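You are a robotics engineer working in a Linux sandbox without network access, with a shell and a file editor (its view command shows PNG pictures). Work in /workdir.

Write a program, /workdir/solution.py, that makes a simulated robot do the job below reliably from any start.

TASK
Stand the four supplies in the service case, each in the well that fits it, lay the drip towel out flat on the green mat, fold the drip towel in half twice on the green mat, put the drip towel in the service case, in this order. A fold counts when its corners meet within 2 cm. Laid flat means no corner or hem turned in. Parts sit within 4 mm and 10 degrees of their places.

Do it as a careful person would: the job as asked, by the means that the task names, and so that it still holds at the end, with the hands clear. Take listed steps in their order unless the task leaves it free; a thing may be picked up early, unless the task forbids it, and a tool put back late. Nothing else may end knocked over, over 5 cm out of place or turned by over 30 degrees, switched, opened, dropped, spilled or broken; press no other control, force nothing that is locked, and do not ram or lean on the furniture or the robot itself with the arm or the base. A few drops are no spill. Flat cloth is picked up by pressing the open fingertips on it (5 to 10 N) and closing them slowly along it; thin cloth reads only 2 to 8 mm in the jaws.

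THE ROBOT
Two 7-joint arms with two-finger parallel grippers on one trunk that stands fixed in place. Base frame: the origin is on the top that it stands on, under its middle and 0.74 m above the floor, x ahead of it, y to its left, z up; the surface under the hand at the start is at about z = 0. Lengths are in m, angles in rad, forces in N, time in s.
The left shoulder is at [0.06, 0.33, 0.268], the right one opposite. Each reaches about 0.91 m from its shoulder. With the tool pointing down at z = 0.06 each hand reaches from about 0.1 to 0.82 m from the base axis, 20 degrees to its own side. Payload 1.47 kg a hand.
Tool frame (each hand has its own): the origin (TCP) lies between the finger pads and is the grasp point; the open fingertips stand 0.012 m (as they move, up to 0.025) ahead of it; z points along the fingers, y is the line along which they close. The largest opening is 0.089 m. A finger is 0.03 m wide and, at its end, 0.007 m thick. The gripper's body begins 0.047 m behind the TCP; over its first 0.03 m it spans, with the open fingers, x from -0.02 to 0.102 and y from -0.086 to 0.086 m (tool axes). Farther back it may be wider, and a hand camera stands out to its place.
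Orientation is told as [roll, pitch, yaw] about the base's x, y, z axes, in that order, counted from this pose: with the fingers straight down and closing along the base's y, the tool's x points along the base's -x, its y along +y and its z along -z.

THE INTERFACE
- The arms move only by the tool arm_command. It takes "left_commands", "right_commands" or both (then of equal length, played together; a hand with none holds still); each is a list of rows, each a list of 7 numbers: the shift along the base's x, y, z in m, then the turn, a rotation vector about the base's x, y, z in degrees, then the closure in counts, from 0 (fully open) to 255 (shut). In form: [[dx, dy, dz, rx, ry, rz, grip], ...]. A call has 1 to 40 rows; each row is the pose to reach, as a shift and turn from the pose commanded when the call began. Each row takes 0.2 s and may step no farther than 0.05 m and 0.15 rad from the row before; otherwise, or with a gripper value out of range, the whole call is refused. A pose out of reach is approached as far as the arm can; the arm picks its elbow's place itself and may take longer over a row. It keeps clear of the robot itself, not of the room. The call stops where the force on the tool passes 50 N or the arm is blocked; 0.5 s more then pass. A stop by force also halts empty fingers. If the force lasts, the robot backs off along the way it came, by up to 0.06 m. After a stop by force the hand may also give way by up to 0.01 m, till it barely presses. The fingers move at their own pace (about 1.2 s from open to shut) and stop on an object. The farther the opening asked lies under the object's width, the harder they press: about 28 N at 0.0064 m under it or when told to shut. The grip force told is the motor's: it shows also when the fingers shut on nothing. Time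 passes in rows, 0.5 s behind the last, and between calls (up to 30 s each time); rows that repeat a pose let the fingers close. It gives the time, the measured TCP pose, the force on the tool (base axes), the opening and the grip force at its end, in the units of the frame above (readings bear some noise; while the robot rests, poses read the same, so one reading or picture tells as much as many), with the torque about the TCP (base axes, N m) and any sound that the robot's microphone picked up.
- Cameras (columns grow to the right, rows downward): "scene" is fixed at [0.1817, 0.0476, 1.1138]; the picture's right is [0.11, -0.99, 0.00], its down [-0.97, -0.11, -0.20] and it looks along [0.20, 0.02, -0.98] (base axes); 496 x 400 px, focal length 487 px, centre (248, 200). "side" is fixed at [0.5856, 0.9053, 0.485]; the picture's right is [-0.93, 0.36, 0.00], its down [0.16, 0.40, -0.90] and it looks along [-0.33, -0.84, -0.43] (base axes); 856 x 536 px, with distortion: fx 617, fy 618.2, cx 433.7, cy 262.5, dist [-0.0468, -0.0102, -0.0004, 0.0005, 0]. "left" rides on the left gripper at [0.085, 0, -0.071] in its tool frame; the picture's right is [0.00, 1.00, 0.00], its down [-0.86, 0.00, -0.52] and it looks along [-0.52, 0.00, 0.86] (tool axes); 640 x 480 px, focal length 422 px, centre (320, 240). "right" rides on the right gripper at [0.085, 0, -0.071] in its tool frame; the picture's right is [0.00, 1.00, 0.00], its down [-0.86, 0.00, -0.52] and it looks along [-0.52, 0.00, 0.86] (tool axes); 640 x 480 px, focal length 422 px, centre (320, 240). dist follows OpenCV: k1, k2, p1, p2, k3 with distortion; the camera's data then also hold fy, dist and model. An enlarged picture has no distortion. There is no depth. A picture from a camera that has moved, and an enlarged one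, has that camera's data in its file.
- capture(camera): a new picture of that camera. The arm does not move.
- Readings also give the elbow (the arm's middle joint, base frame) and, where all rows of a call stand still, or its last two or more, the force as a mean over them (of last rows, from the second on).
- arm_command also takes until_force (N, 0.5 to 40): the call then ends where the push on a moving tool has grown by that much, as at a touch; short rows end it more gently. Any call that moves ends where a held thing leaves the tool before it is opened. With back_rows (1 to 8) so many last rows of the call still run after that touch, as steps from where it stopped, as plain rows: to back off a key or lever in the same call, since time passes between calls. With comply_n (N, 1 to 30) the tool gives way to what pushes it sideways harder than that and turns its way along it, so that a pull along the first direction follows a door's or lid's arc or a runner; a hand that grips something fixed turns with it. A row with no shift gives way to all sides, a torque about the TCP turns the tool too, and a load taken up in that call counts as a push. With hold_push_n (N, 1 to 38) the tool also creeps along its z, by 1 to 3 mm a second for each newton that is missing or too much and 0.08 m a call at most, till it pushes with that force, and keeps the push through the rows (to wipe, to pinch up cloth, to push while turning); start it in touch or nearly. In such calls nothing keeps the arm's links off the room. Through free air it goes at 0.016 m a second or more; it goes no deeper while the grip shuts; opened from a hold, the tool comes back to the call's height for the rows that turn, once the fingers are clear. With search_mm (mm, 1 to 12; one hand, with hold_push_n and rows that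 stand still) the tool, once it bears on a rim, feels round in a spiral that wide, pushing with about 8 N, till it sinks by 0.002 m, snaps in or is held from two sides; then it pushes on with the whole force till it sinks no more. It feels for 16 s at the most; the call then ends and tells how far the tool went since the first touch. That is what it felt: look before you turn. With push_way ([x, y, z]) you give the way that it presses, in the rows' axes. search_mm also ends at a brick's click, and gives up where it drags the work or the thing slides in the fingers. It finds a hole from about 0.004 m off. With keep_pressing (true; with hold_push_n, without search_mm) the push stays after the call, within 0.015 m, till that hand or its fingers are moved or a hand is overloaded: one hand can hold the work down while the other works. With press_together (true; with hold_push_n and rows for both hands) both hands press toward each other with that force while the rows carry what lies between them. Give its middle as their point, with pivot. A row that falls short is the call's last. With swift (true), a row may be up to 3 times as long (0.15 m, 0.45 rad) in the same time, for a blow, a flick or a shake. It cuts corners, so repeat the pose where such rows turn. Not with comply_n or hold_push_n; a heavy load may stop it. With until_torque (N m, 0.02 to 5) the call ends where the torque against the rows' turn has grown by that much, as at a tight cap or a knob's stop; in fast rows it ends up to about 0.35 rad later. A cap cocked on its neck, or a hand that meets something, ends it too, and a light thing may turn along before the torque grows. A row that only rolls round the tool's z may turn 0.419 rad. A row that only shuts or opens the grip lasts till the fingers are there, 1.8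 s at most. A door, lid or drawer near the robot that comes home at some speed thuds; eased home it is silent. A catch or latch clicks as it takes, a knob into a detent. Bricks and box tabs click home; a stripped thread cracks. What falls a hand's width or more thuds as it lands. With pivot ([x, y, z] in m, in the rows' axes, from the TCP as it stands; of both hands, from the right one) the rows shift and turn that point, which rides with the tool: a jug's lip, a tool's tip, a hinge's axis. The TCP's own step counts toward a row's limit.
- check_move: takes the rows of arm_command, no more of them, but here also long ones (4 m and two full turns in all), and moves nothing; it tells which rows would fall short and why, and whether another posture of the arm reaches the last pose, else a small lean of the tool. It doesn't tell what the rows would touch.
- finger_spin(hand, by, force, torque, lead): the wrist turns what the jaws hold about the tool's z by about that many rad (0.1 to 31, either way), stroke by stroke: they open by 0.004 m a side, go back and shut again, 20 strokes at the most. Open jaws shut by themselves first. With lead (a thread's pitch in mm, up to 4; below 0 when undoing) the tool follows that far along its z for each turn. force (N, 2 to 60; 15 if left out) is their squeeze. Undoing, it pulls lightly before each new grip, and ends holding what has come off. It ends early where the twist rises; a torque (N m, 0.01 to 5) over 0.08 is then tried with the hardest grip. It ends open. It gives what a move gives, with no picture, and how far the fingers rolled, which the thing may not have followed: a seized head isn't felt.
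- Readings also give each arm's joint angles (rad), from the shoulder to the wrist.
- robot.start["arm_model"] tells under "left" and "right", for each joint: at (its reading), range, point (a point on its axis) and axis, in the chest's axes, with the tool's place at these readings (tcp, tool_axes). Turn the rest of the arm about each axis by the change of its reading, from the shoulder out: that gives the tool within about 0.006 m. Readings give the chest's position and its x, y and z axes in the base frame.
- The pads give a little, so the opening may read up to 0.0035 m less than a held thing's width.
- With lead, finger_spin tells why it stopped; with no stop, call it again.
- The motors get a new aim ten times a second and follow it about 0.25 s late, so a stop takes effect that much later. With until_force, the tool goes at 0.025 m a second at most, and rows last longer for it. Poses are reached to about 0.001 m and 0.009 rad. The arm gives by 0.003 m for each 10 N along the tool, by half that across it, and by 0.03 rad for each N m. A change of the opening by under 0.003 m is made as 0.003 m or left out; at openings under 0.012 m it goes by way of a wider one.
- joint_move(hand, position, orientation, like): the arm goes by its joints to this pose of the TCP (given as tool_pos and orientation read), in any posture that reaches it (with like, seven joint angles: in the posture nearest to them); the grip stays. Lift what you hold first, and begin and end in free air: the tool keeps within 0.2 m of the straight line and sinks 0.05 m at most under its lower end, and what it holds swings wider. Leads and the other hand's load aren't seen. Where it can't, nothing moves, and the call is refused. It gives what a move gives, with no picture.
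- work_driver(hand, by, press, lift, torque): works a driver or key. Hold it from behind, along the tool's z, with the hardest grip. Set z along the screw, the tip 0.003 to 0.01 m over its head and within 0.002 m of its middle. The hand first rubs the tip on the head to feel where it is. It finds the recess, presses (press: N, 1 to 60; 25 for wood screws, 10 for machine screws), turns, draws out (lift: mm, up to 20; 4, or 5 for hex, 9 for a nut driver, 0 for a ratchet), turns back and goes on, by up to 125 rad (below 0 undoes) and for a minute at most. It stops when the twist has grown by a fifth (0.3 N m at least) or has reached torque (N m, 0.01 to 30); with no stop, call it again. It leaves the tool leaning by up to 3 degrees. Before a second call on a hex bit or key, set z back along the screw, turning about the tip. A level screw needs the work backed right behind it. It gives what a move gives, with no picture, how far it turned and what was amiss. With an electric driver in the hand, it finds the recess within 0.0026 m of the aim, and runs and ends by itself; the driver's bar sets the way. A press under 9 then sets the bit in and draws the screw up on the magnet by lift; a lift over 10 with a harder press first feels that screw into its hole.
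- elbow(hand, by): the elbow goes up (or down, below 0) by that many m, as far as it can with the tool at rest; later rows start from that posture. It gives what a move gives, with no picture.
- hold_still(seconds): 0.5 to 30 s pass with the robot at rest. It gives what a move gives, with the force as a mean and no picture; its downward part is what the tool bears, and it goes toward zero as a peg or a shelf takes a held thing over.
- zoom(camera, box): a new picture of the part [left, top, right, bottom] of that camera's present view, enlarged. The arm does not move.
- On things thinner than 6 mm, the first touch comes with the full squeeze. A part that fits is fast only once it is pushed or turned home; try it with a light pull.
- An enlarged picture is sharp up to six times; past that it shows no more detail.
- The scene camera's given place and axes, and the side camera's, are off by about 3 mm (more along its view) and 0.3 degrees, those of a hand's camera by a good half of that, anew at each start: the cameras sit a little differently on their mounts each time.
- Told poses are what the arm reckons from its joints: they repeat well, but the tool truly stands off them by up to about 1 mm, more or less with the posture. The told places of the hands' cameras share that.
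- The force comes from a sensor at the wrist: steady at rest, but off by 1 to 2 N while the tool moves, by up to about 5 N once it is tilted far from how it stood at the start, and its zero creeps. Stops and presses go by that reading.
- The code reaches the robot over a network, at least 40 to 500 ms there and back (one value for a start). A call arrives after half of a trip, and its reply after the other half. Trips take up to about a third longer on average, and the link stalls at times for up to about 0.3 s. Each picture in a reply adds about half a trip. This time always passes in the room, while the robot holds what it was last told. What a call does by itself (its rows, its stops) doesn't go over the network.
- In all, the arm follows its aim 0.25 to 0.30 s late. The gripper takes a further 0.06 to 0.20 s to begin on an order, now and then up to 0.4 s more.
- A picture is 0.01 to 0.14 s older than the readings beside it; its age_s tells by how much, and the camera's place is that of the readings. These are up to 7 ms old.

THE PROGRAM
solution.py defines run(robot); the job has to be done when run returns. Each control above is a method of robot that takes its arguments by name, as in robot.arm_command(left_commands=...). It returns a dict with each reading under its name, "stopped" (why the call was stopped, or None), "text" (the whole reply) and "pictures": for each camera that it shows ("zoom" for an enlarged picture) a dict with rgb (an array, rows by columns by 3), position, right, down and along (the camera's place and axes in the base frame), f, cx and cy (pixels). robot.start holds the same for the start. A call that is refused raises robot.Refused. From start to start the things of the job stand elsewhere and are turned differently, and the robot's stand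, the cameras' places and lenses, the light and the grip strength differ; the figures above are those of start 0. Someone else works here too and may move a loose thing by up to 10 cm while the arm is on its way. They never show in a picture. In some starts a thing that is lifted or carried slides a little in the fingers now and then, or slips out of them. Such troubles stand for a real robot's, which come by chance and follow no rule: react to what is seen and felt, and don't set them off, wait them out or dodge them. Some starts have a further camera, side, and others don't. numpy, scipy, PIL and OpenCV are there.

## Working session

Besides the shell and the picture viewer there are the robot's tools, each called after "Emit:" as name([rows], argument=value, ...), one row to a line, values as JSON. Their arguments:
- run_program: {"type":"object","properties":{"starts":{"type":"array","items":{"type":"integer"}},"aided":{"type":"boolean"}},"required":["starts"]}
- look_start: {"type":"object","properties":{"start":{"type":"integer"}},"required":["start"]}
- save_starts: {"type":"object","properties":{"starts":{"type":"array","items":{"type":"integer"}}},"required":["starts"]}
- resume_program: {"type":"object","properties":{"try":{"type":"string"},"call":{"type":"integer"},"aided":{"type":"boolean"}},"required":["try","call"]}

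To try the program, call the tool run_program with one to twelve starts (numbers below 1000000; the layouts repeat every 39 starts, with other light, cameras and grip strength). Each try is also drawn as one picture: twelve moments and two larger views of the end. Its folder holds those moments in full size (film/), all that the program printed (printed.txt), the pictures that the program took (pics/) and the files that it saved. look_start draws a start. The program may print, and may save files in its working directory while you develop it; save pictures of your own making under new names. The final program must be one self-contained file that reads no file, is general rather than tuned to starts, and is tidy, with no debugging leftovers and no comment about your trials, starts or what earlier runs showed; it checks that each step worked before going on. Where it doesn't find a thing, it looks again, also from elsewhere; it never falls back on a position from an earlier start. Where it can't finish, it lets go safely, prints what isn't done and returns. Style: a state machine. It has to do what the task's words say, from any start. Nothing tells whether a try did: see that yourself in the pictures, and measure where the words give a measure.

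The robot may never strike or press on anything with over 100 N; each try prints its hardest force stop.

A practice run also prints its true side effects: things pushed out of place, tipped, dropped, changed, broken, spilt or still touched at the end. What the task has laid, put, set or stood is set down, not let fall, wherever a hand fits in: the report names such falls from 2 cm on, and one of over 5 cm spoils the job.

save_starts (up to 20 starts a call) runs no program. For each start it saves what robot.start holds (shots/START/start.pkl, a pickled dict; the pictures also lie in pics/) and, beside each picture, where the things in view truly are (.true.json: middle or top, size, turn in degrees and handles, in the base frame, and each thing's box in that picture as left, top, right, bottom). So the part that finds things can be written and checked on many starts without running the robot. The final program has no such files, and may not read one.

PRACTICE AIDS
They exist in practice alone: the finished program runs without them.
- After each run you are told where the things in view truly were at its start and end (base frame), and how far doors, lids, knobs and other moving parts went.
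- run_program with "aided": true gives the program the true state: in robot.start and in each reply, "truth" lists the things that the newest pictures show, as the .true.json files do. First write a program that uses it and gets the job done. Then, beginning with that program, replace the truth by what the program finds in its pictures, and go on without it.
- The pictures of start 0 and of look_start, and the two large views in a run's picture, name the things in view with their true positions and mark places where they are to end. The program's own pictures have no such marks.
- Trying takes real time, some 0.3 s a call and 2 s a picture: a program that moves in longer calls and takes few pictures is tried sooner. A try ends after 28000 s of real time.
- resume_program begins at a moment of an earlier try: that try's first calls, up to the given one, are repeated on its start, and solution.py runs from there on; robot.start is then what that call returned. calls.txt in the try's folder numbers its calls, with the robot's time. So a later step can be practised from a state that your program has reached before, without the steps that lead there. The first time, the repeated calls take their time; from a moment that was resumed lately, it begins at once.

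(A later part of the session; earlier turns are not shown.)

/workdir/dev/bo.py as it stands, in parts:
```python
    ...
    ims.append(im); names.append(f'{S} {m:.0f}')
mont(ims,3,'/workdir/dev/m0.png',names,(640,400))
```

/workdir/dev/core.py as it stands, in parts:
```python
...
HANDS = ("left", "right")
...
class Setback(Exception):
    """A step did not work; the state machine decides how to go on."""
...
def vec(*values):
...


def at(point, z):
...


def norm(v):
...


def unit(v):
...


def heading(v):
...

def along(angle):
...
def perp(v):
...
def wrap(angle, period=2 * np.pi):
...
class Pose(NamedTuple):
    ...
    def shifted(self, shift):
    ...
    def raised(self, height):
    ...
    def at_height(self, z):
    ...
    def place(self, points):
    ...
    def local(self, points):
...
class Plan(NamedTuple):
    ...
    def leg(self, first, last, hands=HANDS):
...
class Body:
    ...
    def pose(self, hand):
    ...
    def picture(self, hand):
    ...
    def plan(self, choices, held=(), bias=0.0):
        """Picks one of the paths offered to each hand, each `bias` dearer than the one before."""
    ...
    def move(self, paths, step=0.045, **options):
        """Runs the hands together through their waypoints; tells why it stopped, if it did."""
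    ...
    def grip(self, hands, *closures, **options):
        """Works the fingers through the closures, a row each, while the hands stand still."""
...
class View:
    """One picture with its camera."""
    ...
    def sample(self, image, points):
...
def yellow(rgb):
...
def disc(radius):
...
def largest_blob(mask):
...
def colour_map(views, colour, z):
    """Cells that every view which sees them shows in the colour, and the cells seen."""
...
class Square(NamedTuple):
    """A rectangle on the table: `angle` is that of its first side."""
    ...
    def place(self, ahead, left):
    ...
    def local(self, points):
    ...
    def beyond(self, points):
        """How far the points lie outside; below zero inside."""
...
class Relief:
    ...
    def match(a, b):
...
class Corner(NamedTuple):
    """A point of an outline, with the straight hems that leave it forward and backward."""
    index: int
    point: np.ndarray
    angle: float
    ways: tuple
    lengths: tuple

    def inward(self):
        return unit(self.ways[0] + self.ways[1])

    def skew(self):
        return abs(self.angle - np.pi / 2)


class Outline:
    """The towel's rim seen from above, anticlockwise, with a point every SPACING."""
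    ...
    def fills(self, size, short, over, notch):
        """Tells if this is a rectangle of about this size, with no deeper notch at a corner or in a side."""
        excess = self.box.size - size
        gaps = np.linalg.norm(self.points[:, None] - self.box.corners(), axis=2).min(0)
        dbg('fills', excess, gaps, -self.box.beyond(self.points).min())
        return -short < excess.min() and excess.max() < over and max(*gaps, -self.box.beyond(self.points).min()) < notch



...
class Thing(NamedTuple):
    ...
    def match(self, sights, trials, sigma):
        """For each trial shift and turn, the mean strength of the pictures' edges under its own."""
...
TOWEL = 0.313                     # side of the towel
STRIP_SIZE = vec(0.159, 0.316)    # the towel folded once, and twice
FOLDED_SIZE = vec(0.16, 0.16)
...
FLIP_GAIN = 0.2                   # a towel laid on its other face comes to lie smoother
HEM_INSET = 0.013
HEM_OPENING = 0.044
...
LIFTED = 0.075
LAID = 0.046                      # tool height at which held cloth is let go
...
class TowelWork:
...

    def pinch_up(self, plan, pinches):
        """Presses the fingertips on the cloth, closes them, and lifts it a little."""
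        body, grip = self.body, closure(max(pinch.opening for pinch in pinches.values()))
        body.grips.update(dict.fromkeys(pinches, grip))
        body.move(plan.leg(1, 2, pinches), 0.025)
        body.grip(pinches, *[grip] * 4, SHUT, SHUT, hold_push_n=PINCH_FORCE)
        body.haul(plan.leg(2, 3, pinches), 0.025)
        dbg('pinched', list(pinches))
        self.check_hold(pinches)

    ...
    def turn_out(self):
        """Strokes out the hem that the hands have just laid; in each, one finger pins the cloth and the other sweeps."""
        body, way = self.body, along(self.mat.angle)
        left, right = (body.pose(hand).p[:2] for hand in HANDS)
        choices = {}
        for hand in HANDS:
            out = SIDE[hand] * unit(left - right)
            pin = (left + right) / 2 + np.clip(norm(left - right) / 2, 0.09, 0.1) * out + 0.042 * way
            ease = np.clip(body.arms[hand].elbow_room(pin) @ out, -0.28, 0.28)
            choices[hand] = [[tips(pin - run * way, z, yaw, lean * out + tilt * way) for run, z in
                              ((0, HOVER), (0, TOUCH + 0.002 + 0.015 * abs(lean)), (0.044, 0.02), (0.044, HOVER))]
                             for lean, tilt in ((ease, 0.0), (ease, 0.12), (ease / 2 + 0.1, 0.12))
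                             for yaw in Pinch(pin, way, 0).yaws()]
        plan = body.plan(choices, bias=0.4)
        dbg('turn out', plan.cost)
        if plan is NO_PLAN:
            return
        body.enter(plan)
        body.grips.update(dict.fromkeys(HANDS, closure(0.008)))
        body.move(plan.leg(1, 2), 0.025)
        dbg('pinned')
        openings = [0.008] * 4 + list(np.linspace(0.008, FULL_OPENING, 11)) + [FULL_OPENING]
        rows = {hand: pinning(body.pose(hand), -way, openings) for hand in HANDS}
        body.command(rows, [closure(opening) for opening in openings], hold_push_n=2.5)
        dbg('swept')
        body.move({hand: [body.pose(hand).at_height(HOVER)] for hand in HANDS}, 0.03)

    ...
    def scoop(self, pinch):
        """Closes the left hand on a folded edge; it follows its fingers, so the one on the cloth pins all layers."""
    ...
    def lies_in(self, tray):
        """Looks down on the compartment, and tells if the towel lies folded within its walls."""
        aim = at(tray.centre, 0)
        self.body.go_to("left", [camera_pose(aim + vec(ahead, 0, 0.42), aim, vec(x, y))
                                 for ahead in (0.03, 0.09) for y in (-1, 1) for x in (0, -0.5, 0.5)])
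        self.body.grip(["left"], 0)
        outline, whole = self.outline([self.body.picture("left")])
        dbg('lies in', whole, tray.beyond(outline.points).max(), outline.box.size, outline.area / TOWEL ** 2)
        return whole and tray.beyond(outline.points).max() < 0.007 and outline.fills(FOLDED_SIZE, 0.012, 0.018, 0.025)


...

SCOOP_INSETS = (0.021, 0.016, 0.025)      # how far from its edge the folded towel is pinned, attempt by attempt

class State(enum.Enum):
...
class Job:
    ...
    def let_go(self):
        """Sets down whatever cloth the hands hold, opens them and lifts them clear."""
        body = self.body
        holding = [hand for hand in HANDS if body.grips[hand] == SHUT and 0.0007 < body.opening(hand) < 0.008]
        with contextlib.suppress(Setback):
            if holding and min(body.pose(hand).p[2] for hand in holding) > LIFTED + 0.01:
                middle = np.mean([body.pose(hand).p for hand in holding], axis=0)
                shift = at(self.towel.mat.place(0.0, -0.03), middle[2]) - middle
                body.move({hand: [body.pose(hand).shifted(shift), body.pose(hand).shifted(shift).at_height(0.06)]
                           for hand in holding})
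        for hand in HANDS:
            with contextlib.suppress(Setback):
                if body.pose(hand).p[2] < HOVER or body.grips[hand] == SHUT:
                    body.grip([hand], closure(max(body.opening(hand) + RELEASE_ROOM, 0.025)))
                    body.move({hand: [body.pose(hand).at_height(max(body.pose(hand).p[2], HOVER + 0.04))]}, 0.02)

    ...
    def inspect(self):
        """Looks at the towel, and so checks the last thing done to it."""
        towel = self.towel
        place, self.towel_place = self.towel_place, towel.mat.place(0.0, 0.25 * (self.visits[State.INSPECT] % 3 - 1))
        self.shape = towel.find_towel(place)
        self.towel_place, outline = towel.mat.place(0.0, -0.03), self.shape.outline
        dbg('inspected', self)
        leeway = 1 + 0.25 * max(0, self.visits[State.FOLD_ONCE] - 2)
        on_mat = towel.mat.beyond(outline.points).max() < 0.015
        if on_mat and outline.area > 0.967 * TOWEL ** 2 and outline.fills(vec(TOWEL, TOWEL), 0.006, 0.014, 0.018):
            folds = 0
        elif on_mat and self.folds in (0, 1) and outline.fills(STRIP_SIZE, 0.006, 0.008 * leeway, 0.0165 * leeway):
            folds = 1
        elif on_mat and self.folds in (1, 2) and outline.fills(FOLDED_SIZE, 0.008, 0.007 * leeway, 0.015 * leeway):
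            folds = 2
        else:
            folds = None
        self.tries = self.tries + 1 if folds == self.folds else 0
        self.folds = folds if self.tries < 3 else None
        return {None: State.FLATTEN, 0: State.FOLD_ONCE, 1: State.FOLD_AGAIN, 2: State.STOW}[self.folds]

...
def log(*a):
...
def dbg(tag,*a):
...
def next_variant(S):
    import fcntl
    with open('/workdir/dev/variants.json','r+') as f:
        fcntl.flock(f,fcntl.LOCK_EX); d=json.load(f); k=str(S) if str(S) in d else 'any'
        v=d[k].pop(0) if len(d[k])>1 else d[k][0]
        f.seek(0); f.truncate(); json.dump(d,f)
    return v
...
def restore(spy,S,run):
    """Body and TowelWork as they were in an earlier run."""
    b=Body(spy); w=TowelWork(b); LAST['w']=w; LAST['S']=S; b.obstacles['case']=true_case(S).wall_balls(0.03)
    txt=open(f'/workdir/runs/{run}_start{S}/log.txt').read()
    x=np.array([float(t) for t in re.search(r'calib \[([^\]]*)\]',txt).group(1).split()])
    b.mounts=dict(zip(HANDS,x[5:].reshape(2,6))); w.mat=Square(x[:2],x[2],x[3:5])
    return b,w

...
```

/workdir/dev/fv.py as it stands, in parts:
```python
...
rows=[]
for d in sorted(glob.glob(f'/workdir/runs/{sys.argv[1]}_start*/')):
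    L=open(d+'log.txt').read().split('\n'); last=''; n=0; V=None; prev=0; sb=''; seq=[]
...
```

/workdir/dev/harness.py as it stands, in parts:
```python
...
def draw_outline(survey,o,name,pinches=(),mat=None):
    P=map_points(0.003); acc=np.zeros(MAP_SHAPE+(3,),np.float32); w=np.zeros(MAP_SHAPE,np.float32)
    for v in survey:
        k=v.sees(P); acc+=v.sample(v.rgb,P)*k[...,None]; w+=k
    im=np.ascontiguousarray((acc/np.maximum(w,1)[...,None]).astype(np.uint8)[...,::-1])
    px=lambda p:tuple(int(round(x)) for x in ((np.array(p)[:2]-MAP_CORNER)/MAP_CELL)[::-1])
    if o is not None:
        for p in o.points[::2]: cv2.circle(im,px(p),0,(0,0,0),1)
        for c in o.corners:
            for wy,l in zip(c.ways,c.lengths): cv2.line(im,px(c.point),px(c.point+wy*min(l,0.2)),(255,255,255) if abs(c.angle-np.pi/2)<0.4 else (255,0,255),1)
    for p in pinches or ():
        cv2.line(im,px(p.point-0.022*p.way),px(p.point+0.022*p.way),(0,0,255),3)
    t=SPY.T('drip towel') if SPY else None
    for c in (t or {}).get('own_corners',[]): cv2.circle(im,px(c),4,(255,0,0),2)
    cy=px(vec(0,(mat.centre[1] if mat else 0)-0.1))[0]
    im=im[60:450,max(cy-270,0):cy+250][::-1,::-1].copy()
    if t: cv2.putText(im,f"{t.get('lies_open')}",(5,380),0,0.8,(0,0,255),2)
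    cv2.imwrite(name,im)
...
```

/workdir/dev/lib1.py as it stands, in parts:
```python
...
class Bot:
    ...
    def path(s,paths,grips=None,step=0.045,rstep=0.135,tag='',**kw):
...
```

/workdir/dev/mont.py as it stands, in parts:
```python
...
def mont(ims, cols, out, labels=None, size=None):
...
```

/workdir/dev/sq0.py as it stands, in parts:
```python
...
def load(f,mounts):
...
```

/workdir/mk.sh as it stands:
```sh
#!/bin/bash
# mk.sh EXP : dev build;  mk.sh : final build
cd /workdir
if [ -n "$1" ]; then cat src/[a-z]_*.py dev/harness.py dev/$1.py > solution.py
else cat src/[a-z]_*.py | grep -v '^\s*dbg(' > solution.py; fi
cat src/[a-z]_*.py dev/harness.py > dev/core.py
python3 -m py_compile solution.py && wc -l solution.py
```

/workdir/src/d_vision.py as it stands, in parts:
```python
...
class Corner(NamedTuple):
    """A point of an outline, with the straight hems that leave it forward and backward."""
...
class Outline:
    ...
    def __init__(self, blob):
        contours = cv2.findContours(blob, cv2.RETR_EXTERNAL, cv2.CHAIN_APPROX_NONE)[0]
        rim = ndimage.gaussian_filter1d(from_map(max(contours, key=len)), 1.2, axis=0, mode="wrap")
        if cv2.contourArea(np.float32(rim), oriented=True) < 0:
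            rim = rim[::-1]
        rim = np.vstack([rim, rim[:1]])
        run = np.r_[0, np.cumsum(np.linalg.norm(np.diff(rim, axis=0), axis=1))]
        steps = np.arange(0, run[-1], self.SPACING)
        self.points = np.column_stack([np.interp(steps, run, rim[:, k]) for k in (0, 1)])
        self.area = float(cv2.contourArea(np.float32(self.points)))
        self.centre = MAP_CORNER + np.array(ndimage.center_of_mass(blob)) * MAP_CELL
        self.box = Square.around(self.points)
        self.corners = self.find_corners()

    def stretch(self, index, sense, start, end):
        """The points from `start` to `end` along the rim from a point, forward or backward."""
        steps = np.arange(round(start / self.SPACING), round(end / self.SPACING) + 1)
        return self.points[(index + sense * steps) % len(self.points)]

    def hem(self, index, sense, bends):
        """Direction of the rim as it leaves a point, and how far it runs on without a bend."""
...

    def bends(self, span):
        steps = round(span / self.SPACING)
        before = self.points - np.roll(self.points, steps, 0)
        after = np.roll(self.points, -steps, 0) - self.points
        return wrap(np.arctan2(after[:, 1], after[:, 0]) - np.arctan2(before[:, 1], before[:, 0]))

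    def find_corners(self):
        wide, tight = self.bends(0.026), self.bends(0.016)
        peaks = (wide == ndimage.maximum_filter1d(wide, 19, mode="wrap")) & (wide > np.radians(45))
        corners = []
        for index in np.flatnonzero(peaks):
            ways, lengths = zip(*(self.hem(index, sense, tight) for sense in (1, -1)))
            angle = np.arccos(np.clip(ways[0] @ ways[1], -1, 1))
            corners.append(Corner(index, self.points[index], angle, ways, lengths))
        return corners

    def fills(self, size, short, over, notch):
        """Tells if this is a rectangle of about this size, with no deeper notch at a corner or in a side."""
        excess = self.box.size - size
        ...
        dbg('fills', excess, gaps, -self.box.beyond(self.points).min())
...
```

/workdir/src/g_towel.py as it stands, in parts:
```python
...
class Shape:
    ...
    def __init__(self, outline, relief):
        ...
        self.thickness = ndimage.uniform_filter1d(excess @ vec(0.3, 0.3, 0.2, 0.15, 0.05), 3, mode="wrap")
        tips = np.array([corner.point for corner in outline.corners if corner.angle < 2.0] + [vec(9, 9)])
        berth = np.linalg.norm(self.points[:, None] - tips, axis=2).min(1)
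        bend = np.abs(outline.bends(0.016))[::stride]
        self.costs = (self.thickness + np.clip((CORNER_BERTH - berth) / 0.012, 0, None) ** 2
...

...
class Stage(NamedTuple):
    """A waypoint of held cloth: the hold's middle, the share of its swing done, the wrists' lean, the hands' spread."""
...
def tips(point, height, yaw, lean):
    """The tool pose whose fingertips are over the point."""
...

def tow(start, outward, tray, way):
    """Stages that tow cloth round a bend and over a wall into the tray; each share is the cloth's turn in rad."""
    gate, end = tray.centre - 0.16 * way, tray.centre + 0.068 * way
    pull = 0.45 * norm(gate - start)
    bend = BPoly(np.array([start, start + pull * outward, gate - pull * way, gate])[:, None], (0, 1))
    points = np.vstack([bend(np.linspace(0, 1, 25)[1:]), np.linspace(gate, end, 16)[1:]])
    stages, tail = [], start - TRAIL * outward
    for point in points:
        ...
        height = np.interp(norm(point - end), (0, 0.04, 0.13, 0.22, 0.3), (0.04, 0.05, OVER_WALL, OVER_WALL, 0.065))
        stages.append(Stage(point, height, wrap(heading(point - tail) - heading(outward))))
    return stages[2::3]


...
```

```bash
cd /workdir; for f in runs/0{2[4-9],3*,4*}_start*/log.txt; do awk -v f=$f '/^STATE/{st=$2} /left the tool/{print f, st, substr($0,1,40), substr($0,index($0,"STOP"),150)} /no longer there|not squarely|met something|did not go into|is not in view/{print f, st, $0}' $f; done | sed 's|runs/||; s|/log.txt||' | cut -c1-230
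```

```text
025_start1    #68 [165.5/387] arm_c2  | l [ 0.444 -0 STOP stopped in row 2 (right hand): the held thing left the tool; the commanded pose is now the measured one 
028_start10  SETBACK the service case is no longer there
028_start17  SETBACK the hand met something on its way to the dye dropper
028_start17  SETBACK the hand met something on its way to the dye dropper
028_start17  SETBACK the hand met something on its way to the dye dropper
028_start24  SETBACK the dye dropper is no longer there
028_start29  SETBACK the inhibitor bottle is no longer there
028_start38  SETBACK the service case is no longer there
028_start38  SETBACK the inhibitor bottle is no longer there
028_start4  SETBACK the service case is no longer there
028_start9  SETBACK the service case is not in view
028_start9  SETBACK the service case is not in view
028_start9  SETBACK the service case is not in view
029_start9 FLATTEN   #126 [269.3/471] arm_c2  | r [0.473 0. STOP stopped in row 2 (right hand): the held thing left the tool; the commanded pose is now the measured one 
038_start578296 FLATTEN   #124 [323.1/547] arm_c19  | r [0.584 0 STOP stopped in row 18 (right hand): the held thing left the tool; the commanded pose is now the measured one 
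038_start84551 FOLD_ONCE   #163 [418.8/794] arm_c16  | l [0.266 0 STOP stopped in row 16 (left hand): the held thing left the tool; the commanded pose is now the measured one 
040_start84551 FLATTEN   #48 [120.7/329] arm_c2  | l [ 0.5   -0 STOP stopped in row 2 (left hand): the held thing left the tool; the commanded pose is now the measured one 
041_start745776 STAND SETBACK the power bridge did not go into its well
041_start920957 FLATTEN   #147 [305.1/625] arm_c6 {'hold_push_n' STOP stopped in row 5 (left hand): the held thing left the tool; the commanded pose is now the measured one 
```

```bash
cd /workdir; python3 - <<'E'
p='src/g_towel.py'; s=open(p).read()
s=s.replace('''def tow(start, outward, tray, way):
    """Stages that tow cloth round a bend and over a wall into the tray; each share is the cloth's turn in rad."""
''','''def tow(start, outward, tray, way):
    """Stages that tow cloth round a bend and over a wall into the tray; each share is the cloth's turn in rad.

    If the way leads toward the supplies, the wrist leans back from them at the end.
    """
    back = 0.35 * min(0.0, way @ perp(along(tray.angle)))
''')
s=s.replace('''        stages.append(Stage(point, height, wrap(heading(point - tail) - heading(outward))))''',
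'''        lean = np.interp(norm(point - end), (0.03, 0.15), (back, 0)) * way
        stages.append(Stage(point, height, wrap(heading(point - tail) - heading(outward)), lean))''')
open(p,'w').write(s)
E
./mk.sh exp22; cd dev; python3 t5.py f2,stow 4 10 13 17 24 25 27 30 33 35 37 2>&1 | tail -12
```

```text
2180 solution.py
4 f2 6.1/9s lean 0.75 hd 180 y-0.00 | stow 1.9/1s lean 0.35 hd 118 y0.36
10 f2 7.2/7s lean 0.75 hd 180 y0.03 | stow 1.9/1s lean 0.35 hd 123 y0.33
13 f2 7.6/7s lean 0.75 hd 180 y0.06 | stow 3.8/2s lean 0.21 hd 137 y0.38
17 f2 8.5/8s lean 0.75 hd 180 y0.09 | stow 1.2/1s lean 0.23 hd 132 y0.34
24 f2 6.2/9s lean 0.75 hd 180 y0.00 | stow 2.3/1s lean 0.45 hd 138 y0.33
25 f2 6.2/9s lean 0.75 hd 180 y0.00 | stow 3.2/2s lean 0.41 hd 80 y0.34
27 f2 6.8/9s lean 0.75 hd 180 y-0.00 | stow 1.9/1s lean 0.35 hd 115 y0.34
30 f2 6.2/11s lean 0.75 hd 180 y-0.00 | stow 1.6/2s lean 0.35 hd 87 y0.38
33 f2 6.7/10s lean 0.75 hd 180 y-0.06 | stow 3.0/1s lean 0.35 hd 77 y0.32
35 f2 6.5/8s lean 0.75 hd 180 y0.00 | stow 2.4/1s lean 0.09 hd 66 y0.35
37 f2 5.7/7s lean 0.75 hd 180 y0.00 | stow 1.8/1s lean 0.43 hd 141 y0.32
```

```bash
cd /workdir; cat > dev/cn.py <<'E'
import sys,glob,json,re,cv2,numpy as np
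sys.path.insert(0,'/workdir/dev')
from core import *
from mont import mont
rows=[]
for d in sorted(glob.glob(f'/workdir/runs/{sys.argv[1]}_start*/')):
    L=open(d+'log.txt').read().split('\n')
    for i,l in enumerate(L):
        if l=='STATE FOLD_ONCE':
            pre=L[max(0,i-12):i]; t=[x for x in pre if x.startswith('towel ')][-1]; C=np.array(json.loads(t[t.index('[['):]))/1000
            z=json.loads(t.split(' z ')[1].split(' d ')[0]); dd=json.loads(t.split(' d ')[1].split(' [[')[0])
            pics=[x.split()[1] for x in pre if re.match(r'  #\d+ x\d+_',x)][-2:]
            f=[x for x in pre if x.startswith('fills')][0]; g=np.fromstring(f.split('[')[2].split(']')[0],sep=' ')
            for k in range(4):
                rows.append((min(dd[k],dd[k-1]),z[k],d,pics,C[k],g.max(),t.split()[1]))
rows.sort(key=lambda r:r[0]-r[1]); ims=[];labs=[]
for m,z,d,pics,c,g,lo in rows[:int(sys.argv[2])]:
    two=[]
    for p in pics:
        j=json.load(open(d+p+'.json')); j['rgb']=cv2.imread(d+p+'.png')[...,::-1]; v=View(j)
        x,y=np.mgrid[-0.04:0.04:0.0005,-0.04:0.04:0.0005]; two.append(v.sample(v.rgb,np.dstack([c[0]-x,c[1]-y,0*x+0.005]))[...,::-1])
    ims.append(np.hstack(two)); labs.append(f"{d.split('start')[-1][:3]} {lo} d{m} z{z} g{1000*g:.0f}")
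mont(ims,5,'/workdir/dev/m0.png',labs)
E
python3 dev/cn.py 041 20
```

```text
(no output)
```

View /workdir/dev/m0.png

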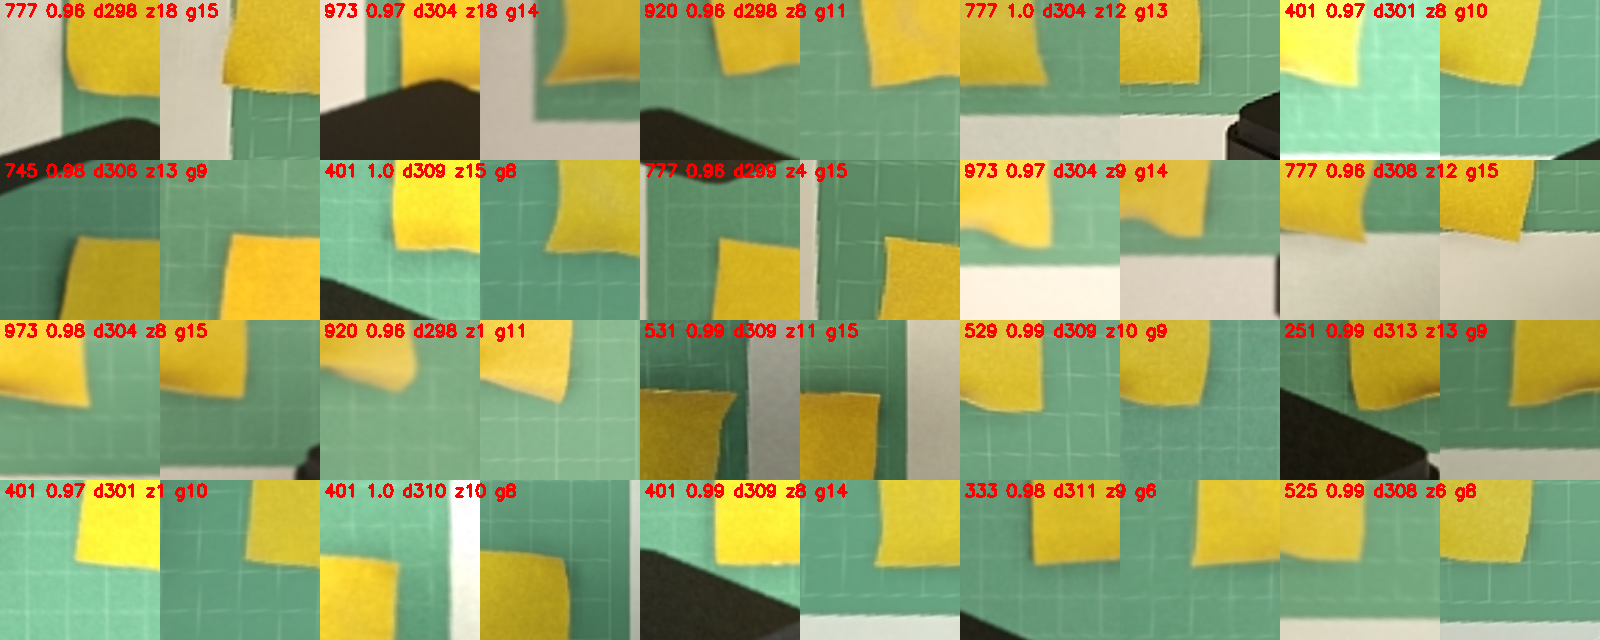

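```bash
cd /workdir; python3 - <<'E'
p='src/g_towel.py'; s=open(p).read()
s=s.replace('''        body.move(plan.leg(1, 2, pinches), 0.025)
        body.grip(pinches, *[grip] * 4''','''        self.touch_down(plan.leg(1, 2, pinches))
        body.grip(pinches, *[grip] * 4''')
s=s.replace('''    def pinch_up(self, plan, pinches):''','''    def touch_down(self, paths):
        """Lowers the hands to the cloth, the last part by feel."""
        if self.body.move({hand: [path[0].raised(0.022)] for hand, path in paths.items()}, 0.025):
            raise Setback("a hand met something on its way to the towel")
        self.body.move(paths, 0.005, until_force=8.0)

    def pinch_up(self, plan, pinches):''')
s=s.replace('''        body.move(plan.leg(1, 2), 0.025)
        dbg('pinned')''','''        self.touch_down(plan.leg(1, 2))
        dbg('pinned')''')
s=s.replace('''        body.move(plan.leg(1, 2), 0.025)
        self.scoop(pinch)''','''        self.touch_down(plan.leg(1, 2))
        self.scoop(pinch)''')
old=s[s.index('        outline, whole = self.outline([self.body.picture("left")])'):]
s=s.replace(old,'''        view = self.body.picture("left")
        outline, whole = self.outline([view])
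        dbg('lies in', whole, tray.beyond(outline.points).max(), outline.box.size, outline.area / TOWEL ** 2, sharpest_line(view, outline))
        return (whole and tray.beyond(outline.points).max() < 0.007 and outline.fills(FOLDED_SIZE, 0.012, 0.014, 0.02)
                and sharpest_line(view, outline) < HEM_LINE)
''')
s=s.replace('''HEM_INSET = 0.013''','''HEM_LINE = 4.0                    # a hem lying on the towel is this much sharper than the weave
HEM_INSET = 0.013''')
open(p,'w').write(s)

p='src/d_vision.py'; s=open(p).read()
s=s.replace("return -short < excess.min() and excess.max() < over and max","return -short < excess.min() and (excess < over).all() and max")
s=s.replace('''    def inward(self):
        return unit(self.ways[0] + self.ways[1])

    def skew(self):
        return abs(self.angle - np.pi / 2)

''','').replace('''    lengths: tuple


''','''    lengths: tuple

''')
s+='''

def sharpest_line(view, outline):
    """How much the sharpest line well inside the outline stands out from the weave."""
    cells = np.moveaxis(np.mgrid[-0.11:0.11:0.001, -0.11:0.11:0.001], 0, -1)
    points = np.dstack([outline.centre + cells, np.full(cells.shape[:2], 0.003)])
    cloth = ndimage.binary_fill_holes(view.sample(yellow(view.rgb), points) > 0.5)
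    inner = ndimage.binary_erosion(cloth, iterations=20)
    light = np.log(view.sample(np.float32(view.rgb), points).sum(2) + 10)
    light, lines = np.where(cloth, light, light[inner].mean()), []
    for angle in np.radians(np.arange(0, 180, 10)):
        a, b = np.moveaxis(Square(vec(0, 0), angle, None).local(np.moveaxis(np.mgrid[-24:25, -24:25], 0, -1)), -1, 0)
        step = np.exp(-a ** 2 / 162) * b * (np.exp(-b ** 2 / 2) - np.exp(-b ** 2 / 12.5) / 15.6)
        ridge = np.exp(-a ** 2 / 162 - b ** 2 / 2.88) * (1 - b ** 2 / 1.44)
        lines.append(np.hypot(*(cv2.filter2D(light, -1, (k - k.mean()) / np.abs(k).sum()) for k in (step, ridge))))
    lines = np.max(lines, axis=0)[inner]
    return lines.max() / np.median(lines)
'''
open(p,'w').write(s)

p='src/h_job.py'; s=open(p).read()
s=s.replace("(0.021, 0.016, 0.025)      #","(0.026, 0.028, 0.023)      #")
old=s[s.index("            if holding and min("):s.index("        for hand in HANDS:\n            with contextlib")]
s=s.replace(old,'''            if holding:
                middle = np.mean([body.pose(hand).p for hand in holding], axis=0)
                shift = at(self.towel.mat.place(0.0, -0.03) - middle[:2], 0) * (middle[2] > LIFTED + 0.01)
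                over = {hand: body.pose(hand).shifted(shift) for hand in holding}
                body.move({hand: [pose, pose.at_height(min(pose.p[2], LAID))] for hand, pose in over.items()}, 0.03)
''')
s=s.replace("outline.points).max() < 0.015","outline.points).max() < 0.008")
s=s.replace("0.006, 0.014, 0.018):","0.006, 0.014, 0.0165):")
s=s.replace("outline.fills(STRIP_SIZE, 0.006, 0.008 * leeway, 0.0165 * leeway)","outline.fills(STRIP_SIZE, 0.006, 0.008, 0.019)")
s=s.replace("outline.fills(FOLDED_SIZE, 0.008, 0.007 * leeway, 0.015 * leeway)","outline.fills(FOLDED_SIZE, 0.008, (0.008, 0.011), 0.015)")
s=s.replace("        leeway = 1 + 0.25 * max(0, self.visits[State.FOLD_ONCE] - 2)\n","")
open(p,'w').write(s)
E
grep -n "class Corner" -A12 src/d_vision.py; grep -n "ways\|lengths\|\.index\b" src/*.py | grep -v "^src/d_vision" | cut -c1-140; ./mk.sh exp22; cd dev; cat > flap2.py <<'E'
import sys,glob,json,cv2,numpy as np,core
from core import *
core.dbg=lambda *a:None
for d in sorted(glob.glob('/workdir/runs/041*/')+glob.glob('/workdir/runs/038*/')):
    fs=sorted(glob.glob(d+'x*confirm_l.png'))
    if len(fs)<2: continue
    f=fs[1]; j=json.load(open(f[:-3]+'json')); j['rgb']=cv2.imread(f)[...,::-1]; v=View(j)
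    o=Outline(largest_blob(cv2.morphologyEx(np.uint8(colour_map([v],yellow,0.003)[0]),cv2.MORPH_OPEN,disc(0.003))))
    print(d.split('/')[-2],round(sharpest_line(v,o),2),o.fills(FOLDED_SIZE,0.012,0.014,0.02))
E
python3 flap2.py
```

```text
228:class Corner(NamedTuple):
229-    """A point of an outline, with the straight hems that leave it forward and backward."""
230-    index: int
231-    point: np.ndarray
232-    angle: float
233-    ways: tuple
234-    lengths: tuple
235-
236-class Outline:
237-    """The towel's rim seen from above, anticlockwise, with a point every SPACING."""
238-    SPACING = 0.002
239-
240-    def __init__(self, blob):
src/c_body.py:116:        """The best few ways for one hand to run the rows."""
src/e_models.py:30:        self.spots, self.ways, owners = dots(hull.points[edges[:, 2]], hull.points[edges[:, 3]])
src/e_models.py:40:        return self.spots[shown], self.ways[shown]
src/e_models.py:56:        spots, ways = map(np.vstack, zip(*[solid.edges(eye) for solid in self.solids], *self.marks))
src/e_models.py:58:        return spots[shown], ways[shown]
src/e_models.py:85:        spots, ways = self.model.edges(self.pose.local(view.eye))
src/e_models.py:86:        spots, ways = self.pose.place(spots), ways @ self.pose.R.T
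src/e_models.py:90:        run = view.project(spots + 0.01 * ways) - view.project(spots)
src/g_towel.py:259:        """For each hand, the ways to come down on its pinch, carry it through the stages, and leave."""
src/g_towel.py:462:        ways = sorted((along(tray.angle + quarter * np.pi / 2) for quarter in (0, 2, -1)),
src/g_towel.py:466:        paths = [[Pose(pose.p + aside, tilt @ pose.R) for pose in path[:2]] + path[2:] for way in ways[:2] for path in
2198 solution.py
038_start123852 2.03 False
038_start272218 1.92 True
038_start607411 19.13 True
038_start637059 2.01 True
038_start731309 1.86 True
038_start84551 1.95 True
041_start333845 2.02 True
041_start401247 1.8 True
041_start525917 2.04 True
041_start529139 2.0 True
041_start531812 3.12 False
041_start745776 2.15 True
041_start920957 1.83 True
```

```bash
cd /workdir; python3 - <<'E'
p='src/d_vision.py'; s=open(p).read()
s=s.replace(s[s.index("class Corner(NamedTuple):"):s.index("class Outline:")],"")
s=s.replace("        self.corners = self.find_corners()\n","")
old=s[s.index("    def stretch(self, index"):s.index("    def bends(self, span)")]
s=s.replace(old,'''    def hem(self, index, sense):
        """Direction of the rim as it leaves a point, forward or backward."""
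        near = self.points[(index + sense * np.arange(4, 21)) % len(self.points)]
        way = np.linalg.svd(near - near.mean(0))[2][0]
        return way * np.sign(way @ (near[-1] - near[0]))

''')
old=s[s.index("    def find_corners(self):"):s.index("    def fills(self")]
s=s.replace(old,'''    def tips(self):
        """The points at which two straight pieces of the rim meet at a right angle or so, or more sharply."""
        bends = self.bends(0.026)
        peaks = (bends == ndimage.maximum_filter1d(bends, 19, mode="wrap")) & (bends > np.radians(45))
        return [self.points[i] for i in np.flatnonzero(peaks) if self.hem(i, 1) @ self.hem(i, -1) > np.cos(2.0)]

''')
open(p,'w').write(s)
p='src/g_towel.py'; s=open(p).read()
s=s.replace('''        tips = np.array([corner.point for corner in outline.corners if corner.angle < 2.0] + [vec(9, 9)])
        berth = np.linalg.norm(self.points[:, None] - tips, axis=2).min(1)
''','''        corners = np.reshape(outline.tips(), (-1, 2))
        berth = np.linalg.norm(self.points[:, None] - corners, axis=2).min(1, initial=TOWEL)
''')
s=s.replace("0.012, 0.014, 0.02)","0.012, 0.014, 0.025)").replace("HEM_LINE = 4.0 ","HEM_LINE = 3.5 ")
open(p,'w').write(s)
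p='dev/harness.py'; s=open(p).read()
old=s[s.index("        for c in o.corners:"):s.index("    for p in pinches or ():")]
s=s.replace(old,"        for c in o.tips(): cv2.circle(im,px(c),3,(255,255,255),1)\n")
open(p,'w').write(s)
E
sed -i 's/t0>2000/t0>2300/' dev/exp22.py; ./mk.sh exp22; cd dev; python3 t5.py spread,f1,stow 4 2>&1 | tail -3;  python3 -c "
import random
random.seed(42)
print([random.randrange(1000,25000)*39+l for l in (25,30,33,4,10,27,13,17,24,35,0,29)])"
```

```text
2176 solution.py
4 spread 2.0/1s | f1 1.4/1s | stow 2.3/1s lean 0.42 hd 117 y0.36
[856153, 181302, 70974, 390472, 351946, 324273, 217321, 169979, 903810, 735965, 150072, 793640]
```

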